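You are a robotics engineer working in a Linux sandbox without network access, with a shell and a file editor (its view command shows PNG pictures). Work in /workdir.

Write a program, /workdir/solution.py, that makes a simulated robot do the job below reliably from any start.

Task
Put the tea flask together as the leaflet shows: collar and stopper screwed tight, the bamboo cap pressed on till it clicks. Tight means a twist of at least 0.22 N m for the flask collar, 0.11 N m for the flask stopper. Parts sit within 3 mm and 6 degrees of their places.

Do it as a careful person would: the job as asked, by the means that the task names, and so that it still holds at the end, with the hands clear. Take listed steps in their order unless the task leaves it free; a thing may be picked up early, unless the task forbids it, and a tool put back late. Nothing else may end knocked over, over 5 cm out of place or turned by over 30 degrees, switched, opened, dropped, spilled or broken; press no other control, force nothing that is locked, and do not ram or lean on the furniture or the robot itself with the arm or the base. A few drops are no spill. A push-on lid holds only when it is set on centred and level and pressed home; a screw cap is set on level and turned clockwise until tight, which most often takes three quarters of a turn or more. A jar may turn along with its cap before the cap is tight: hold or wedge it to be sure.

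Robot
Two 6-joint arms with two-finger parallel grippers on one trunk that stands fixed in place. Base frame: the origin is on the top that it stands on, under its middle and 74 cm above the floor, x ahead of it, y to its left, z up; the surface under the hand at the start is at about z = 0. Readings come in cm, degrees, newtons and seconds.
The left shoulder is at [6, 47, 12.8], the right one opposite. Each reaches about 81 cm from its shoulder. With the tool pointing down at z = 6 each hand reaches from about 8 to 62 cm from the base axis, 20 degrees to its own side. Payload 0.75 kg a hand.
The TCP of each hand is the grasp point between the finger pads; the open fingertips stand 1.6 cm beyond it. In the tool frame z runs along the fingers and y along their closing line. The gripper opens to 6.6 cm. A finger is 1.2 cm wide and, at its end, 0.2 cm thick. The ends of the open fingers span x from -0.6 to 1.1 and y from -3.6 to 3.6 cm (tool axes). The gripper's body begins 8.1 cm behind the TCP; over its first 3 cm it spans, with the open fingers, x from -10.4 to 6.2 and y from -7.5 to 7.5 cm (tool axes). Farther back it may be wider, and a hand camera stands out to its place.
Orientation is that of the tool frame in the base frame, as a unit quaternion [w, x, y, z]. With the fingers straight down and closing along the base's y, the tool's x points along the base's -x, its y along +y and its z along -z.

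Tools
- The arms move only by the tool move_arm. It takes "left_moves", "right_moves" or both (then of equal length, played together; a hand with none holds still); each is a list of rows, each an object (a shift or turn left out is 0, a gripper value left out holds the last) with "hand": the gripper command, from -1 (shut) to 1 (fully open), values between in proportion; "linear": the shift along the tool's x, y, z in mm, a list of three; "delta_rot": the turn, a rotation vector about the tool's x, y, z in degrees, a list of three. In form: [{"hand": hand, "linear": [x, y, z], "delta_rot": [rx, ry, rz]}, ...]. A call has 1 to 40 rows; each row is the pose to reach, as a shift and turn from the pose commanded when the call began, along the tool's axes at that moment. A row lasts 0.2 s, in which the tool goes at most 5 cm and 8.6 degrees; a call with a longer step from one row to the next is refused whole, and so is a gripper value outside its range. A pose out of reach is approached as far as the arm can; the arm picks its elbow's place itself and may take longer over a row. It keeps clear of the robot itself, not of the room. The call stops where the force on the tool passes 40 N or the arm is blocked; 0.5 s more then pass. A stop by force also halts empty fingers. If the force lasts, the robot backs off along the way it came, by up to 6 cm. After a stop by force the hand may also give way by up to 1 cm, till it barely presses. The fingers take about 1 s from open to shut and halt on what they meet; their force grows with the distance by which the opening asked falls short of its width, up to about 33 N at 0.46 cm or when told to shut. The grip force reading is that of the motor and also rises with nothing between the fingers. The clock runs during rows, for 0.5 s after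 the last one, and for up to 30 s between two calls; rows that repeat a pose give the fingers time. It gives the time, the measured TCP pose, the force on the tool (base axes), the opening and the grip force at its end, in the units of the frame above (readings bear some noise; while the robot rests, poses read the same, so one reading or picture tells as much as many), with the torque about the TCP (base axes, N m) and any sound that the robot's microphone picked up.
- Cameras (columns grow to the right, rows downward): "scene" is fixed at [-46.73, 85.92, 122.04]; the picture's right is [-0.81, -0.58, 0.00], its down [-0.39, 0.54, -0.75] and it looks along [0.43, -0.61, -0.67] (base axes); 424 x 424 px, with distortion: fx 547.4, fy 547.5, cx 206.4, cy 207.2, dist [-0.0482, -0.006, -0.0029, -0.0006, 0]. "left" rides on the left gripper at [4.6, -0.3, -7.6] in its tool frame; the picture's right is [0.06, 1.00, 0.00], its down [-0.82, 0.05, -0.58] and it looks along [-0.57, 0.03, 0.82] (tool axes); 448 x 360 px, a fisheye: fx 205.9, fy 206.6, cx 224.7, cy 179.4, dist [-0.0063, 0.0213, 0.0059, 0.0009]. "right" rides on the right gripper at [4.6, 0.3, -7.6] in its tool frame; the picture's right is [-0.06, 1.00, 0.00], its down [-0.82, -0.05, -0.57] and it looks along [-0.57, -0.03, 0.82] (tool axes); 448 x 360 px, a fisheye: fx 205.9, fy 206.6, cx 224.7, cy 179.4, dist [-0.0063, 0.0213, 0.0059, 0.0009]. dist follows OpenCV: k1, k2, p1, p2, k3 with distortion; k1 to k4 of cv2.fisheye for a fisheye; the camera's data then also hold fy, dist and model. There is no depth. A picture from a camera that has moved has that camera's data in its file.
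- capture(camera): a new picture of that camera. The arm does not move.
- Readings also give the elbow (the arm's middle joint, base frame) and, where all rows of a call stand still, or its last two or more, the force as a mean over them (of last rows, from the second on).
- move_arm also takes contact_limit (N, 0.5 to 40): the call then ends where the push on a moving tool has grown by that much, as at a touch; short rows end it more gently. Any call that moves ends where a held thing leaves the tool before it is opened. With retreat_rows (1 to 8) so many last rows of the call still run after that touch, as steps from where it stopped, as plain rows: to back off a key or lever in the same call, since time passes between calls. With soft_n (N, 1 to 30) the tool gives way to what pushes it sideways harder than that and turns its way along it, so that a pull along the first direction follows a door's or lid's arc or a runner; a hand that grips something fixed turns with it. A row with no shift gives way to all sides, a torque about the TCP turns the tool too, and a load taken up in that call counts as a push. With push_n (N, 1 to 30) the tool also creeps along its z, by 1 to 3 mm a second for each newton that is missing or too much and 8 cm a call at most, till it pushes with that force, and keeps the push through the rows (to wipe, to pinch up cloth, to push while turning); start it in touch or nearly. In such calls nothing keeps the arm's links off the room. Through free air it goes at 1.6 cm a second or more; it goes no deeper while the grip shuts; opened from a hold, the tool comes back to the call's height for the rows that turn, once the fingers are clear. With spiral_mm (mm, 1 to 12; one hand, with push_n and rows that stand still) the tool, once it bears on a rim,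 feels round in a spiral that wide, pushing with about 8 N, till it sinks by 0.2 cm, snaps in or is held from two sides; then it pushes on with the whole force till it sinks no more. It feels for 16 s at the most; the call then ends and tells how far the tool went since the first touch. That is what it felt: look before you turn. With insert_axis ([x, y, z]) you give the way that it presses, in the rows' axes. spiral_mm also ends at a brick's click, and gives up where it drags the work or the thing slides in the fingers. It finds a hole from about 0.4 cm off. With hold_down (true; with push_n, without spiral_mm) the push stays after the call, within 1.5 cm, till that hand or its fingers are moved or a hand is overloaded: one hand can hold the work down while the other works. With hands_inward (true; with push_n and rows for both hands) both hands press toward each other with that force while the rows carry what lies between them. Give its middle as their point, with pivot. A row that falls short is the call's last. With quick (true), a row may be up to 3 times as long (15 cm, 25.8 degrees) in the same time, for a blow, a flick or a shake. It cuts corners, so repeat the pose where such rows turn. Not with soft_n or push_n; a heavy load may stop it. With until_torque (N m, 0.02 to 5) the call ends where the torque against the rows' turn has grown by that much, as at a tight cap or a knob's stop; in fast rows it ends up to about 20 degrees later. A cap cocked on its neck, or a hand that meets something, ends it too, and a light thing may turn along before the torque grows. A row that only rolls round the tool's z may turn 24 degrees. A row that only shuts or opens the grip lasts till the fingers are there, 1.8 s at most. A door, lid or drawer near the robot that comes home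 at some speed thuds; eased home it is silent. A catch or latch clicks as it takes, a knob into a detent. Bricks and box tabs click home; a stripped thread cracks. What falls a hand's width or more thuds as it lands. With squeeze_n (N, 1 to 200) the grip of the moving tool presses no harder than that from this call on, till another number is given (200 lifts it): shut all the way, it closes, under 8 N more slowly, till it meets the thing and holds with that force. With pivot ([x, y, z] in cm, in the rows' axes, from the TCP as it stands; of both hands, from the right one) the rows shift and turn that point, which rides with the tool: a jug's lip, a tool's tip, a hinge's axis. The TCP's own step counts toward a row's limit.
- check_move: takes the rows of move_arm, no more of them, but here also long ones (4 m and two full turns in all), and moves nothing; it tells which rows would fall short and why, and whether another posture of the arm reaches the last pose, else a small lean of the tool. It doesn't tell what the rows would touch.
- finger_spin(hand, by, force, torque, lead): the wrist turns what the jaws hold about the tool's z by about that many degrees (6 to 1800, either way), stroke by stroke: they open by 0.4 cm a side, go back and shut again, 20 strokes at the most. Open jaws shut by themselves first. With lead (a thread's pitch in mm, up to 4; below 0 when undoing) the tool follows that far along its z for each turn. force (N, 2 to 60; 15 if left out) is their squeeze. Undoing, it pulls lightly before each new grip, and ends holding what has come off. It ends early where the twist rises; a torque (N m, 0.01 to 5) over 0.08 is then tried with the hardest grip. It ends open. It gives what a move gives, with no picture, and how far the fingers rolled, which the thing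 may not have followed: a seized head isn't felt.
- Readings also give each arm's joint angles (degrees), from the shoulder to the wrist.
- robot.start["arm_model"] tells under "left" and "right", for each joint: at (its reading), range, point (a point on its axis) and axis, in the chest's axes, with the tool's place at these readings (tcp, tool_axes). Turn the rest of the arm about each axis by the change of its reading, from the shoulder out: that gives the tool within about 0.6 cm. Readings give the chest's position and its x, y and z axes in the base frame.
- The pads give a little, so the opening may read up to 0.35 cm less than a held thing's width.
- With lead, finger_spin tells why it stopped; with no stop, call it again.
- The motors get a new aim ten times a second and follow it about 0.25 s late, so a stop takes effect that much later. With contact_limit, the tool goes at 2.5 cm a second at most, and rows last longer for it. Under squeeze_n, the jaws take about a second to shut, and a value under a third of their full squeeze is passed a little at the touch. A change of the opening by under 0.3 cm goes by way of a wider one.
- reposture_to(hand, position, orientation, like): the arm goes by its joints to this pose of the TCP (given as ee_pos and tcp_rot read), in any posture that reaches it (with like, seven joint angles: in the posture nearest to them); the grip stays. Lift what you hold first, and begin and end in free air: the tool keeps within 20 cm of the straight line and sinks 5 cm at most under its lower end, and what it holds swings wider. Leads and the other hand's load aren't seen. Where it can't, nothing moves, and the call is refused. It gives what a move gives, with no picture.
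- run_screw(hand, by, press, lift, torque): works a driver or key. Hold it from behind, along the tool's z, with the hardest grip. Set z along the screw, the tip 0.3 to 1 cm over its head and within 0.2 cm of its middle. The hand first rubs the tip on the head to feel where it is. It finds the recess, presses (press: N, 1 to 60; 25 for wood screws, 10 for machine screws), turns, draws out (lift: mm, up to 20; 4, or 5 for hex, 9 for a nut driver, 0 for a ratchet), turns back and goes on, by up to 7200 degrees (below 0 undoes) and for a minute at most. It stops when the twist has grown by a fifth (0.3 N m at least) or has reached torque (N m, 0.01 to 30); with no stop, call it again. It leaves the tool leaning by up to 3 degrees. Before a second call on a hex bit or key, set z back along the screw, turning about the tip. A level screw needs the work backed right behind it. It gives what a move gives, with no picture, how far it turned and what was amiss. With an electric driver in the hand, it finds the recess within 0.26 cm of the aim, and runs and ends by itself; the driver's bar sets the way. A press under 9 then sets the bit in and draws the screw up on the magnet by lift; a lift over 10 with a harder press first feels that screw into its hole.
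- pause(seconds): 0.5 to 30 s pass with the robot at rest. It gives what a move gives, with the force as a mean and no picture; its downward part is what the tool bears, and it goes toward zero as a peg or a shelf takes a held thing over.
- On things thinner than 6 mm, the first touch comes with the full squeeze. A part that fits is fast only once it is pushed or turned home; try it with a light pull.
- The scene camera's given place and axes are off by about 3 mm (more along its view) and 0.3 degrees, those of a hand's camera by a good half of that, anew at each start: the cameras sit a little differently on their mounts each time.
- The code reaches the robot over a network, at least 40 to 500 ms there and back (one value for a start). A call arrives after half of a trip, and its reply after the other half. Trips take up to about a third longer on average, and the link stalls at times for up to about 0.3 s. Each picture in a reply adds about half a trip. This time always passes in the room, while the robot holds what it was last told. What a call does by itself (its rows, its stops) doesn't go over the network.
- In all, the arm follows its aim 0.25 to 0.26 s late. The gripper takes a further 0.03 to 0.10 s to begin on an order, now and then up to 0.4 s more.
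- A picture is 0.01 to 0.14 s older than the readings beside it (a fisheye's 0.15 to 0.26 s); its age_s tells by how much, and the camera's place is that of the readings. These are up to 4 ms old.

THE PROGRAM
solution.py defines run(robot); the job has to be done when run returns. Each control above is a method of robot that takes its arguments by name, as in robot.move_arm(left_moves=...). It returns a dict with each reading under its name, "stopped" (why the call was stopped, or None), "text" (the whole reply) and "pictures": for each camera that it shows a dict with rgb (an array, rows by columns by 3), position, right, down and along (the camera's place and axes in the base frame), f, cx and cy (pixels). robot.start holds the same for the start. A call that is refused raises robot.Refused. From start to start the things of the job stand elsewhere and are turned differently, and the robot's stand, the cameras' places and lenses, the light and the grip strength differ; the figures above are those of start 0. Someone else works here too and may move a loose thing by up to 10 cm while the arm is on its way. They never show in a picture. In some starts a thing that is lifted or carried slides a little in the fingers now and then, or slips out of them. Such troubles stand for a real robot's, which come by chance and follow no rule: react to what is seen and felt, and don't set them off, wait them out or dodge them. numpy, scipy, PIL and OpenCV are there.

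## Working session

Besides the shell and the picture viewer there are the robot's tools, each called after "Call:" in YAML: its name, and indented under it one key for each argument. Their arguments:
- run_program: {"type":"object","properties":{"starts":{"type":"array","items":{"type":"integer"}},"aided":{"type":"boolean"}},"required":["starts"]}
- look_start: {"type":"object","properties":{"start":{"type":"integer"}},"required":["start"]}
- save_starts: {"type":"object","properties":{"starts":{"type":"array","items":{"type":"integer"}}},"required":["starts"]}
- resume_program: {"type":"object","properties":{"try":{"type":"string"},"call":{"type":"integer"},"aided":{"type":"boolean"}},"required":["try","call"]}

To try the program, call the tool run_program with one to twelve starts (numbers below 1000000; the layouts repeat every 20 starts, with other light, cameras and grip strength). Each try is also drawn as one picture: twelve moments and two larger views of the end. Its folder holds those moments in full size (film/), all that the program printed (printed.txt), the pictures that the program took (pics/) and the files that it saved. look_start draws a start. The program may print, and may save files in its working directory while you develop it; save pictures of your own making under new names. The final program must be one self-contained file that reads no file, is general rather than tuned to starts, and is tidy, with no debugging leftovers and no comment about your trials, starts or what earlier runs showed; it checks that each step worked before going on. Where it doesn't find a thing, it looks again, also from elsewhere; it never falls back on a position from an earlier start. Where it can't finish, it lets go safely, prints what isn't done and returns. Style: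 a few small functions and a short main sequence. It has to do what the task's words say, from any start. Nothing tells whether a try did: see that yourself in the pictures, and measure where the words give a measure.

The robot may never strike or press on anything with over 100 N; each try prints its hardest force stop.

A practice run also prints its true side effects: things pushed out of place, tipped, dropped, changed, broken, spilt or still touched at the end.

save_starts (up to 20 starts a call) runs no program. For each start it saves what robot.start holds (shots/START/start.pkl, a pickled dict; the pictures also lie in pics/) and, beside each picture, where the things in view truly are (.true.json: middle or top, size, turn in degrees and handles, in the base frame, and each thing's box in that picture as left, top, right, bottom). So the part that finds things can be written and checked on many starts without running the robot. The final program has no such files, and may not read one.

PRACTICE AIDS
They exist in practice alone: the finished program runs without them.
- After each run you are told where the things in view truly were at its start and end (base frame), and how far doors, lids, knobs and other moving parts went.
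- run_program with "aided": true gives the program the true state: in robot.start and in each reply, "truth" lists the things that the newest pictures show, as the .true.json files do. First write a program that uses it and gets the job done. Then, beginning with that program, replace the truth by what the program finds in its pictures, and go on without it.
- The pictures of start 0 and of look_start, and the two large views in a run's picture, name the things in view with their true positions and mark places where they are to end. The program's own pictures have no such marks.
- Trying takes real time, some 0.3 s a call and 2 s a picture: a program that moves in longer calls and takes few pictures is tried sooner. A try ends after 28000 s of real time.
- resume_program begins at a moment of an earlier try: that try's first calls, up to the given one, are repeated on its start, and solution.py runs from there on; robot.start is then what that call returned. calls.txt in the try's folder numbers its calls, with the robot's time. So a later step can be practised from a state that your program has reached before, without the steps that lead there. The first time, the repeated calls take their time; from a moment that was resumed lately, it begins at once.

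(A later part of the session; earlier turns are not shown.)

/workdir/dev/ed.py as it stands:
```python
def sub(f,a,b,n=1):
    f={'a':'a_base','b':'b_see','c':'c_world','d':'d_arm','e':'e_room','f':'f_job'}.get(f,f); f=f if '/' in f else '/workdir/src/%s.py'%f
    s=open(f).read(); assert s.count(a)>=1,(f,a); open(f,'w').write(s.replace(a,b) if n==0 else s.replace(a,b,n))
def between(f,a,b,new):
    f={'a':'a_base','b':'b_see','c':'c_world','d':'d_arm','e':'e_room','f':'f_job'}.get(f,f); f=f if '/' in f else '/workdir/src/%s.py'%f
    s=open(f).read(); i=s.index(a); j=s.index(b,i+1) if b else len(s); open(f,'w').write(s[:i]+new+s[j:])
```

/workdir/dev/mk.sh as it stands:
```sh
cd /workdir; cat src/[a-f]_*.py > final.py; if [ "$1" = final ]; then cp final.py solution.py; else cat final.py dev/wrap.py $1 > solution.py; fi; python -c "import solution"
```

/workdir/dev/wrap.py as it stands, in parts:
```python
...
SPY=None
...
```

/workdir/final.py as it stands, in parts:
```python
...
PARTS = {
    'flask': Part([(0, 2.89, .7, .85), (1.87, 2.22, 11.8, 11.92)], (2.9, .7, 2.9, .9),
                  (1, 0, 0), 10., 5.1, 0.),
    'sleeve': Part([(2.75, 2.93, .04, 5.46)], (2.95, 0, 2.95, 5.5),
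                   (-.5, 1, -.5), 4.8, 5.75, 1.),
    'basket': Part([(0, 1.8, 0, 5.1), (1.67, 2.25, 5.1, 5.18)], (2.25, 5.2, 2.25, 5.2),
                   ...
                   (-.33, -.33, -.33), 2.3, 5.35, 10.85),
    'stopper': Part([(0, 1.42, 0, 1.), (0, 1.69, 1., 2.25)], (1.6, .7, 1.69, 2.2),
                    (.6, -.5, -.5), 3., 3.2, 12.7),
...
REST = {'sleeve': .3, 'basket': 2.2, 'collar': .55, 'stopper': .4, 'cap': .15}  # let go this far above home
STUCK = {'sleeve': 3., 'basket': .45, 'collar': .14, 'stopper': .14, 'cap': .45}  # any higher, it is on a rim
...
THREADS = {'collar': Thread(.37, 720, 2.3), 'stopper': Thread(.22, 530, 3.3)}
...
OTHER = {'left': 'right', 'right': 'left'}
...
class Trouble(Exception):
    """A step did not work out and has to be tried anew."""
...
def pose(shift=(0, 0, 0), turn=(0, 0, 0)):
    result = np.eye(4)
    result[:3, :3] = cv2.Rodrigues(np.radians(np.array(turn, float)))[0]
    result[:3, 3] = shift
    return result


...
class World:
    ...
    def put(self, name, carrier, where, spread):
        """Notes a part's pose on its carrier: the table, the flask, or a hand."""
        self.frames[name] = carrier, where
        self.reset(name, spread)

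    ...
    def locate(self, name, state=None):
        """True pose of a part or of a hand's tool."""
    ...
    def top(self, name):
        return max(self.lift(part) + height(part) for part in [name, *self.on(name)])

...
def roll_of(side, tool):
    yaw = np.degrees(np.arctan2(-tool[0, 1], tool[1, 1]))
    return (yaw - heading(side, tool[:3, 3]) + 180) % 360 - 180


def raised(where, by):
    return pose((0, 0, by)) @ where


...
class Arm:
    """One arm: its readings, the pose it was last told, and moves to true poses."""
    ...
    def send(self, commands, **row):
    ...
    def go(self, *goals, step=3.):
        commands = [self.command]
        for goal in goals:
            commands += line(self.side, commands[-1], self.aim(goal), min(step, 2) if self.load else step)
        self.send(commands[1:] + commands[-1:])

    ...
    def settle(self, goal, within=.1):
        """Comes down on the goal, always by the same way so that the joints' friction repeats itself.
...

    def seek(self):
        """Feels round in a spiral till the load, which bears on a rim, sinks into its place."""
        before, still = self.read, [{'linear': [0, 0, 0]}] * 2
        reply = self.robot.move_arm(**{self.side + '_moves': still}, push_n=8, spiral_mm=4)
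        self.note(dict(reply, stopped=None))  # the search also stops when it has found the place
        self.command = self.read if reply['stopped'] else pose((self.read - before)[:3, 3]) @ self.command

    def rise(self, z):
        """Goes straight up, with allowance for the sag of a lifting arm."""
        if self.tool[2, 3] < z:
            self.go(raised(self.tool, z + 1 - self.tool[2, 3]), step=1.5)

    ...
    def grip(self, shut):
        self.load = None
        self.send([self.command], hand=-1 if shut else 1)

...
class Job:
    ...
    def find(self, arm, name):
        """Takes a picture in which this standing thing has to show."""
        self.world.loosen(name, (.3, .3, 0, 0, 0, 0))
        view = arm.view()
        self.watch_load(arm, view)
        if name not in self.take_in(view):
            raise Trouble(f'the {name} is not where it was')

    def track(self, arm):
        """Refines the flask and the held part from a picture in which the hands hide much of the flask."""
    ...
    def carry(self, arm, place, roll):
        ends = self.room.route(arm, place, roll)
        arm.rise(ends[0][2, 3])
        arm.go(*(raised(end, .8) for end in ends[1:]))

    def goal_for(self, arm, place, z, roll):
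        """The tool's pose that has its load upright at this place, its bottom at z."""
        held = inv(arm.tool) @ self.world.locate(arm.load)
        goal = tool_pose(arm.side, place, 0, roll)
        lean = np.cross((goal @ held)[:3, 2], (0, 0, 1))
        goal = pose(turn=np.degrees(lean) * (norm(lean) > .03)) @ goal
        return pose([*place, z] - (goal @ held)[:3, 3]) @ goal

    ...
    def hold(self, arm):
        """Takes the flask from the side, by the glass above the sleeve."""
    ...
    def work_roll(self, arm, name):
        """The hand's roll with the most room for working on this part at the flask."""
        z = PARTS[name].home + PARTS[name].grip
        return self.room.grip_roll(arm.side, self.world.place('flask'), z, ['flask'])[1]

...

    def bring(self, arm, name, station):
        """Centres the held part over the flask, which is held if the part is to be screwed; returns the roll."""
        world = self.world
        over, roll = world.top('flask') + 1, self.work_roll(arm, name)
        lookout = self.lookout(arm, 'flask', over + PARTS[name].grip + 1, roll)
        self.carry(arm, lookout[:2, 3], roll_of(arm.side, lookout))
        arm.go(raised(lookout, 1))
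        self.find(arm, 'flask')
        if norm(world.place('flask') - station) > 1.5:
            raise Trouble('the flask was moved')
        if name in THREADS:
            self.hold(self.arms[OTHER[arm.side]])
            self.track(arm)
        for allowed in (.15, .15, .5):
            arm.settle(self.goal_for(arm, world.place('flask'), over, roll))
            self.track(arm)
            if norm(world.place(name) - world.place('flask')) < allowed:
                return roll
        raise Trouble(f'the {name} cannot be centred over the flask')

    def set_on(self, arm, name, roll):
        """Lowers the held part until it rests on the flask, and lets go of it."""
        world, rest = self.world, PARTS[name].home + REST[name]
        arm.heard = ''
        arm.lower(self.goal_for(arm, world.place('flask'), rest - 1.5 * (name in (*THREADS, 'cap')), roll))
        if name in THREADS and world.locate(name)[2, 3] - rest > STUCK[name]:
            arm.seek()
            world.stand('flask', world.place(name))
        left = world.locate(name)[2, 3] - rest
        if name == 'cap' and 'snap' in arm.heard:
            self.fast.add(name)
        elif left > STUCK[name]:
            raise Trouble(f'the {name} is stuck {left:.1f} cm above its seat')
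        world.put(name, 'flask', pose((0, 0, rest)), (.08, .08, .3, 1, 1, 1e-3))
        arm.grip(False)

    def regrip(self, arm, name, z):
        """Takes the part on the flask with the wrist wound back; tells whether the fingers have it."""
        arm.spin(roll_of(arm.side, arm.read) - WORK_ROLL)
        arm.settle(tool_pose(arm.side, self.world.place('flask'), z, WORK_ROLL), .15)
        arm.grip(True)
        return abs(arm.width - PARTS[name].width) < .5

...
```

View /workdir/dev/m_sto.png

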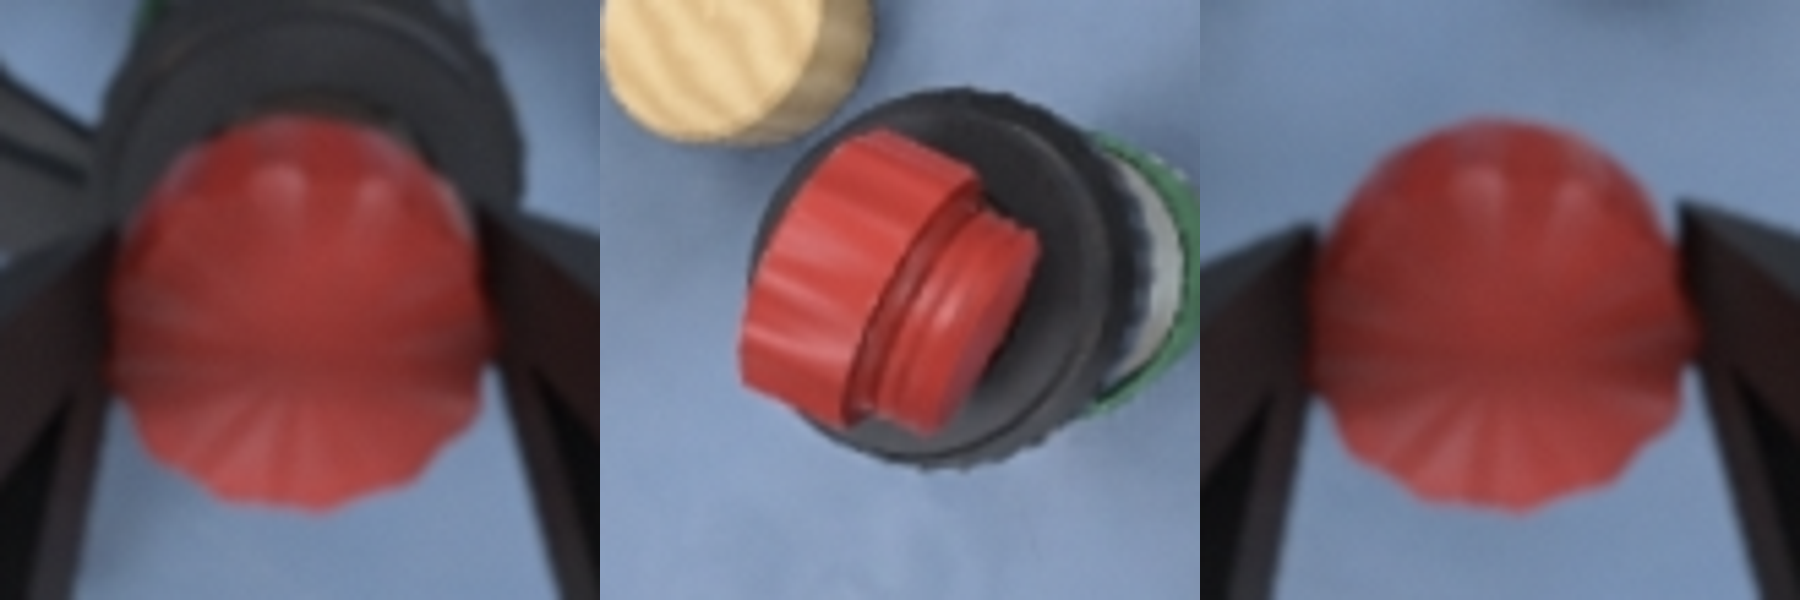

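```bash
cd /workdir/dev && python - <<'EOF'
from ed import *
sub('a',"[(0, 1.42, 0, 1.), (0, 1.69, 1., 2.25)]","[(0, 1.3, 0, 1.15), (0, 1.67, 1.15, 2.35)]")
s=open('../src/d_arm.py').read(); i=s.index('    def seek(self):'); j=s.index('    def rise(self, z):'); open('../src/d_arm.py','w').write(s[:i]+s[j:])
s=open('../src/f_job.py').read(); i=s.index('    def bring(self'); j=s.index('    def regrip(self')
new='''    def bring(self, arm, name, station):
        """Carries the held part to the flask, which is held if the part is to be screwed; returns the roll."""
        world, roll = self.world, self.work_roll(arm, name)
        lookout = self.lookout(arm, 'flask', world.top('flask') + PARTS[name].grip + 2, roll)
        self.carry(arm, lookout[:2, 3], roll_of(arm.side, lookout))
        arm.go(raised(lookout, 1))
        self.find(arm, 'flask')
        if norm(world.place('flask') - station) > 1.5:
            raise Trouble('the flask was moved')
        if name in THREADS:
            self.hold(self.arms[OTHER[arm.side]])
            self.track(arm)
        return roll

    def centre(self, arm, offset, roll):
        """Brings the held part just over the flask's axis, plus an offset; returns that place."""
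        world = self.world
        for allowed in (.15, .15, .5):
            arm.settle(self.goal_for(arm, world.place('flask') + offset, world.top('flask') + 1, roll))
            self.track(arm)
            if norm(world.place('flask') + offset - world.place(arm.load)) < allowed:
                return world.place('flask') + offset
        raise Trouble(f'the {arm.load} cannot be centred over the flask')

    def set_on(self, arm, name, roll):
        """Lowers the held part until it rests on the flask, and lets go; from a rim it is lifted and aimed anew."""
        world, rest, offset = self.world, PARTS[name].home + REST[name], np.zeros(2)
        arm.heard = ''
        for _ in range(4):
            place = self.centre(arm, offset, roll)
            arm.lower(self.goal_for(arm, place, rest - 1.5 * (name in (*THREADS, 'cap')), roll))
            if name == 'cap' and 'snap' in arm.heard:
                self.fast.add(name)
            left = world.locate(name)[2, 3] - rest
            if left < STUCK[name] or name in self.fast:
                world.put(name, 'flask', pose((0, 0, rest)), (.08, .08, .3, 1, 1, 1e-3))
                return arm.grip(False)
            offset += (world.place('flask') - world.place(name)) / 2
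            arm.rise(world.top('flask') + PARTS[name].grip + 1)
        raise Trouble(f'the {name} is stuck {left:.1f} cm above its seat')

'''
open('../src/f_job.py','w').write(s[:i]+new+s[j:])
EOF
cat > h_rim.py <<'EOF'

# ======== harness: the hand drifts aside as threaded parts are lowered ========
import random
def tru(n):
    t,f=SPY.T[n],SPY.T['flask']; return 'off',np.round(np.array(t['centre'][:2])-f['centre'][:2],1),'z',t['centre'][2],'tilt',t['tilt']
_lower=Arm.lower; DID={}
def lower(a,goal,*k):
    n=a.load
    if n not in THREADS or goal[2,3]<10: return _lower(a,goal,*k)
    DID[n]=DID.get(n,0)+1
    rng=random.Random(SPY.start['left_ee_pos'][0]+len(n)); t=rng.uniform(0,6.28); d=rng.uniform(.3,.45)*np.array([np.cos(t),np.sin(t),0])
    d=d*(1 if DID[n]==1 else .6)
    a.send([pose(d)@a.command])
    r=_lower(a,pose(d)@goal,*k); print(n,DID[n],'left %.2f'%(r-1.5),*tru(n)); return r
Arm.lower=lower
_sc=Job.screw
def screw(s,arm,name):
    try: _sc(s,arm,name)
    finally: print('  screwed',name,s.turned[name])
Job.screw=screw
EOF
cd .. && sh dev/mk.sh dev/h_rim.py && awk 'length>120' final.py
```

```text
(no output)
```

Call:
run_program:
  starts: [14,7,8,0,2,4,9,16]
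  aided: true

```text
start 14: the program ran to its end; ended at 613 s after 432 calls; force stops 0; side effects: none; picture: runs/042_start14/film.png
truly, at the start (base frame, cm): glass flask middle [17.0, -6.0, 6.0], turned 112.0 degrees; grip sleeve middle [28.9, 7.4, 2.8], turned 154.0 degrees; leaf basket middle [35.6, -3.5, 2.7], turned -88.0 degrees; flask collar middle [24.7, 30.9, 1.5], turned 108.0 degrees; flask stopper middle [30.6, -21.1, 1.2], turned 35.0 degrees; bamboo flask cap middle [14.2, 7.4, 1.7], turned 166.0 degrees; tea flask leaflet middle [54.8, 1.5, 13.3], turned -84.0 degrees
truly, at the end (base frame, cm): glass flask middle [22.5, -1.3, 6.0], turned 105.0 degrees; grip sleeve middle [22.5, -1.3, 3.8], turned 53.0 degrees; leaf basket middle [22.5, -1.3, 9.5], turned -78.0 degrees; flask collar middle [22.5, -1.3, 12.2], turned 66.0 degrees; bamboo flask cap middle [22.5, -1.3, 14.2], turned -106.0 degrees; dark wedge middle [31.2, 51.0, 1.9], turned -100.0 degrees; press block middle [23.0, 57.0, 3.1], turned -96.0 degrees
collar 1 left 0.48 off [-0.1 -0.5] z 13.6 tilt 1
collar 2 left -0.17 off [0. 0.] z 12.9 tilt 0
  screwed collar 740
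stopper 1 left 1.07 off [0.3 0.7] z 15.6 tilt 3
stopper 2 left 1.30 off [0.  0.2] z 15.8 tilt 4
stopper 3 left 1.66 off [-0.1  0. ] z 16.2 tilt 4
stopper 4 left -0.19 off [0. 0.] z 14.3 tilt 0
  screwed stopper 546
real 662

start 7: the program ran to its end; ended at 793 s after 415 calls; force stops 0; side effects: none; picture: runs/042_start7/film.png
truly, at the start (base frame, cm): glass flask middle [19.1, -29.6, 6.0], turned 26.0 degrees; grip sleeve middle [23.3, 19.8, 2.8], turned -64.0 degrees; leaf basket middle [33.0, -18.4, 2.7], turned 16.0 degrees; flask collar middle [37.7, 26.2, 1.5], turned -121.0 degrees; flask stopper middle [32.2, -8.9, 1.2], turned 18.0 degrees; bamboo flask cap middle [30.6, 8.9, 1.7], turned -143.0 degrees; long mould wall middle [40.0, 50.5, 3.6], turned -93.0 degrees; dark wedge middle [31.1, 46.0, 1.9], turned -100.0 degrees; short mould wall middle [32.0, 55.0, 1.8], turned -10.0 degrees; press block middle [23.0, 52.0, 3.1], turned -96.0 degrees; brick mould leaflet middle [59.3, 71.0, 13.3], turned -90.0 degrees; iron mould bed middle [31.0, 71.0, 1.9], turned -90.0 degrees; steel lock bar middle [42.5, 73.0, 0.5], turned -2.0 degrees
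truly, at the end (base frame, cm): glass flask middle [18.6, -2.8, 6.0], turned 46.0 degrees; grip sleeve middle [18.6, -2.8, 3.8], turned -83.0 degrees; leaf basket middle [18.6, -2.9, 9.5], turned 39.0 degrees; flask collar middle [18.6, -2.8, 12.2], turned -163.0 degrees; bamboo flask cap middle [18.6, -2.8, 14.2], turned -162.0 degrees; dark wedge middle [31.1, 46.0, 1.9], turned -100.0 degrees; press block middle [23.0, 52.0, 3.1], turned -96.0 degrees; short mould wall middle [32.0, 55.0, 1.8], turned -10.0 degrees; long mould wall middle [40.0, 50.5, 3.6], turned -93.0 degrees
Mounting the collar: the collar was moved
collar 1 left 0.60 off [-0.2 -0.3] z 13.6 tilt 0
collar 2 left -0.15 off [0. 0.] z 12.9 tilt 1
  screwed collar 737
stopper 1 left -0.09 off [ 0.  -0.1] z 14.4 tilt 1
  screwed stopper 546
real 804

start 8: the program ran to its end; ended at 660 s after 439 calls; force stops 0; side effects: none; picture: runs/042_start8/film.png
truly, at the start (base frame, cm): glass flask middle [22.1, -7.1, 6.0], turned -67.0 degrees; grip sleeve middle [24.5, 24.6, 2.8], turned 29.0 degrees; leaf basket middle [25.5, 9.7, 2.7], turned 160.0 degrees; flask collar middle [39.0, 4.7, 1.5], turned 80.0 degrees; flask stopper middle [27.6, -20.1, 1.2], turned -104.0 degrees; bamboo flask cap middle [36.5, -8.1, 1.7], turned -61.0 degrees; tea flask leaflet middle [55.1, 10.5, 13.3], turned -88.0 degrees
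truly, at the end (base frame, cm): glass flask middle [18.3, -2.9, 6.0], turned -62.0 degrees; grip sleeve middle [18.3, -2.9, 3.8], turned 14.0 degrees; leaf basket middle [18.4, -2.9, 9.5], turned 147.0 degrees; flask collar middle [18.3, -2.9, 12.2], turned -58.0 degrees; bamboo flask cap middle [18.3, -2.9, 14.2], turned -39.0 degrees; dark wedge middle [31.1, 51.0, 1.9], turned -100.0 degrees; press block middle [23.0, 57.0, 3.1], turned -96.0 degrees
Mounting the sleeve: the sleeve was moved
collar 1 left 0.64 off [0.3 0. ] z 13.6 tilt 0
collar 2 left -0.07 off [0. 0.] z 12.8 tilt 0
  screwed collar 740
stopper 1 left 0.49 off [0.4 0.2] z 14.8 tilt 2
stopper 2 left -0.03 off [0. 0.] z 14.3 tilt 0
  screwed stopper 547
real 705

start 0: the program ran to its end; ended at 682 s after 407 calls; force stops 0; side effects: none; picture: runs/042_start0/film.png
truly, at the start (base frame, cm): glass flask middle [21.0, 9.6, 6.0], turned 135.0 degrees; grip sleeve middle [17.0, -2.9, 2.8], turned 36.0 degrees; leaf basket middle [27.7, -7.0, 2.7], turned 118.0 degrees; flask collar middle [38.7, 8.4, 1.5], turned -30.0 degrees; flask stopper middle [32.6, -18.0, 1.2], turned 54.0 degrees; bamboo flask cap middle [14.5, -17.3, 1.7], turned -179.0 degrees; tea flask leaflet middle [48.2, -22.8, 13.3], turned -94.0 degrees; dark wedge middle [31.2, 26.0, 1.9], turned -100.0 degrees; press block middle [23.0, 32.0, 3.1], turned -96.0 degrees; long mould wall middle [40.0, 30.5, 3.6], turned -93.0 degrees; short mould wall middle [32.0, 35.0, 1.8], turned -10.0 degrees
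truly, at the end (base frame, cm): glass flask middle [24.2, 1.2, 6.0], turned 133.0 degrees; grip sleeve middle [24.2, 1.3, 3.8], turned -140.0 degrees; leaf basket middle [24.2, 1.3, 9.5], turned -150.0 degrees; flask collar middle [24.2, 1.2, 12.2], turned -61.0 degrees; bamboo flask cap middle [24.2, 1.2, 14.2], turned 174.0 degrees; press block middle [23.0, 32.0, 3.1], turned -96.0 degrees; dark wedge middle [31.2, 26.0, 1.9], turned -100.0 degrees; short mould wall middle [32.0, 35.0, 1.8], turned -10.0 degrees; long mould wall middle [40.0, 30.5, 3.6], turned -93.0 degrees; tea flask leaflet middle [48.2, -22.8, 13.3], turned -94.0 degrees; iron mould bed middle [31.0, 51.0, 1.9], turned -90.0 degrees
collar 1 left 0.68 off [ 0.4 -0.3] z 13.6 tilt 0
collar 2 left 1.29 off [-0.1 -0.1] z 14.2 tilt 1
collar 3 left -0.11 off [0. 0.] z 12.8 tilt 0
  screwed collar 737
stopper 1 left 1.47 off [0.4 0.2] z 15.9 tilt 2
stopper 2 left -0.12 off [0. 0.] z 14.3 tilt 0
  screwed stopper 543
real 761

start 2: the program ran to its end; ended at 768 s after 463 calls; force stops 0; side effects: none; picture: runs/042_start2/film.png
truly, at the start (base frame, cm): glass flask middle [23.8, 8.4, 6.0], turned 57.0 degrees; grip sleeve middle [7.0, 15.4, 2.8], turned 31.0 degrees; leaf basket middle [35.6, -3.9, 2.7], turned -149.0 degrees; flask collar middle [40.0, 22.9, 1.5], turned -157.0 degrees; flask stopper middle [23.1, -17.1, 1.2], turned -137.0 degrees; bamboo flask cap middle [26.2, -4.1, 1.7], turned 166.0 degrees; tea flask leaflet middle [56.0, -6.2, 13.3], turned -94.0 degrees; dark wedge middle [31.2, 46.0, 1.9], turned -100.0 degrees
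truly, at the end (base frame, cm): glass flask middle [18.1, 3.1, 6.0], turned 49.0 degrees; grip sleeve middle [18.0, 3.2, 3.8], turned 49.0 degrees; leaf basket middle [18.1, 3.0, 9.5], turned -124.0 degrees; flask collar middle [18.1, 3.1, 12.2], turned 155.0 degrees; bamboo flask cap middle [18.1, 3.1, 14.2], turned 42.0 degrees; press block middle [23.0, 52.0, 3.1], turned -96.0 degrees; long mould wall middle [40.0, 50.5, 3.6], turned -93.0 degrees
collar 1 left 0.56 off [-0.1 -0.7] z 13.6 tilt 0
collar 2 left 0.54 off [-0.2  0. ] z 13.6 tilt 0
collar 3 left -0.21 off [0. 0.] z 12.9 tilt 0
  screwed collar 737
stopper 1 left 0.61 off [-0.2 -0.3] z 14.9 tilt 0
stopper 2 left 0.05 off [ 0.  -0.1] z 14.4 tilt 0
  screwed stopper 546
real 818

start 4: the program ran to its end; ended at 669 s after 407 calls; force stops 0; side effects: none; picture: runs/042_start4/film.png
truly, at the start (base frame, cm): glass flask middle [16.7, 16.6, 6.0], turned -119.0 degrees; grip sleeve middle [22.7, 6.8, 2.8], turned -92.0 degrees; leaf basket middle [31.6, -6.9, 2.7], turned 133.0 degrees; flask collar middle [41.5, 26.2, 1.5], turned 175.0 degrees; flask stopper middle [31.6, 4.9, 1.2], turned -98.0 degrees; bamboo flask cap middle [21.0, -8.9, 1.7], turned -104.0 degrees; long mould wall middle [40.0, 50.5, 3.6], turned -93.0 degrees; dark wedge middle [31.2, 46.0, 1.9], turned -100.0 degrees; short mould wall middle [32.0, 55.0, 1.8], turned -10.0 degrees; press block middle [23.0, 52.0, 3.1], turned -96.0 degrees; iron mould bed middle [31.0, 71.0, 1.9], turned -90.0 degrees; brick mould leaflet middle [59.4, 71.0, 13.3], turned -90.0 degrees; steel lock bar middle [42.5, 73.0, 0.5], turned -2.0 degrees
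truly, at the end (base frame, cm): glass flask middle [16.7, -0.4, 6.0], turned -131.0 degrees; grip sleeve middle [16.7, -0.4, 3.8], turned 88.0 degrees; leaf basket middle [16.7, -0.5, 9.5], turned 153.0 degrees; flask collar middle [16.7, -0.4, 12.2], turned 116.0 degrees; flask stopper middle [16.7, -0.4, 13.9], turned 160.0 degrees; bamboo flask cap middle [16.7, -0.4, 14.2], turned -27.0 degrees; dark wedge middle [31.2, 46.0, 1.9], turned -100.0 degrees; press block middle [23.0, 52.0, 3.1], turned -96.0 degrees; short mould wall middle [32.0, 55.0, 1.8], turned -10.0 degrees; long mould wall middle [40.0, 50.5, 3.6], turned -93.0 degrees
collar 1 left 0.63 off [0.3 0. ] z 13.6 tilt 0
collar 2 left -0.35 off [0. 0.] z 12.8 tilt 0
  screwed collar 740
stopper 1 left 0.48 off [-0.4  0.1] z 14.9 tilt 1
stopper 2 left -0.08 off [0. 0.] z 14.3 tilt 0
  screwed stopper 540
real 726

start 9: the program ran to its end; ended at 661 s after 436 calls; force stops 0; side effects: none; picture: runs/042_start9/film.png
truly, at the start (base frame, cm): glass flask middle [7.8, -14.6, 6.0], turned 47.0 degrees; grip sleeve middle [20.5, -9.6, 2.8], turned -49.0 degrees; leaf basket middle [34.1, -6.6, 2.7], turned 1.0 degrees; flask collar middle [18.1, 12.4, 1.5], turned 82.0 degrees; flask stopper middle [19.6, 1.5, 1.2], turned 58.0 degrees; bamboo flask cap middle [32.8, 13.5, 1.7], turned -1.0 degrees; long mould wall middle [40.0, 50.5, 3.6], turned -93.0 degrees; dark wedge middle [31.2, 46.0, 1.9], turned -100.0 degrees; short mould wall middle [32.0, 55.0, 1.8], turned -10.0 degrees; press block middle [23.0, 52.0, 3.1], turned -96.0 degrees; brick mould leaflet middle [59.4, 71.0, 13.3], turned -90.0 degrees; iron mould bed middle [31.0, 71.0, 1.9], turned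 -90.0 degrees; steel lock bar middle [42.5, 73.0, 0.5], turned -2.0 degrees; tea flask leaflet middle [56.8, 10.1, 13.3], turned -84.0 degrees
truly, at the end (base frame, cm): glass flask middle [28.3, 0.5, 6.0], turned 25.0 degrees; grip sleeve middle [28.3, 0.5, 3.8], turned -103.0 degrees; leaf basket middle [28.3, 0.4, 9.5], turned 68.0 degrees; flask collar middle [28.3, 0.5, 12.2], turned 77.0 degrees; bamboo flask cap middle [28.3, 0.5, 14.2], turned 41.0 degrees; dark wedge middle [31.2, 46.0, 1.9], turned -100.0 degrees; press block middle [23.0, 52.0, 3.1], turned -96.0 degrees; short mould wall middle [32.0, 55.0, 1.8], turned -10.0 degrees; long mould wall middle [40.0, 50.5, 3.6], turned -93.0 degrees
collar 1 left 0.54 off [ 0.2 -0.5] z 13.6 tilt 1
collar 2 left -0.16 off [ 0.  -0.1] z 12.8 tilt 0
  screwed collar 750
stopper 1 left -0.04 off [0.  0.1] z 14.5 tilt 7
  screwed stopper 540
Mounting the cap: the cap is not where it was
real 704

start 16: the program ran to its end; ended at 575 s after 413 calls; force stops 0; side effects: none; picture: runs/042_start16/film.png
truly, at the start (base frame, cm): glass flask middle [35.7, 3.4, 6.0], turned -175.0 degrees; grip sleeve middle [26.5, -11.9, 2.8], turned 128.0 degrees; leaf basket middle [36.9, -4.4, 2.7], turned 67.0 degrees; flask collar middle [17.0, 15.7, 1.5], turned -167.0 degrees; flask stopper middle [14.5, -7.3, 1.2], turned -168.0 degrees; bamboo flask cap middle [32.6, -24.9, 1.7], turned 27.0 degrees; tea flask leaflet middle [57.9, -8.0, 13.3], turned -91.0 degrees; dark wedge middle [31.2, 36.0, 1.9], turned -100.0 degrees; long mould wall middle [40.0, 40.5, 3.6], turned -93.0 degrees; press block middle [23.0, 42.0, 3.1], turned -96.0 degrees; short mould wall middle [32.0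, 45.0, 1.8], turned -10.0 degrees
truly, at the end (base frame, cm): glass flask middle [26.7, 0.2, 6.0], turned 172.0 degrees; grip sleeve middle [26.8, 0.2, 3.8], turned 132.0 degrees; leaf basket middle [26.7, 0.1, 9.5], turned 89.0 degrees; flask collar middle [26.7, 0.2, 12.2], turned -175.0 degrees; flask stopper middle [26.7, 0.2, 13.9], turned 1.0 degrees; bamboo flask cap middle [26.7, 0.2, 14.2], turned 55.0 degrees; press block middle [23.0, 42.0, 3.1], turned -96.0 degrees; dark wedge middle [31.2, 36.0, 1.9], turned -100.0 degrees; short mould wall middle [32.0, 45.0, 1.8], turned -10.0 degrees; long mould wall middle [40.0, 40.5, 3.6], turned -93.0 degrees
collar 1 left 0.52 off [-0.1  0.4] z 13.5 tilt 3
collar 2 left -0.14 off [0. 0.] z 12.8 tilt 0
  screwed collar 746
stopper 1 left 1.52 off [0.4 0.4] z 16.0 tilt 1
stopper 2 left 0.12 off [0.  0.1] z 14.6 tilt 3
  screwed stopper 546
real 624
```

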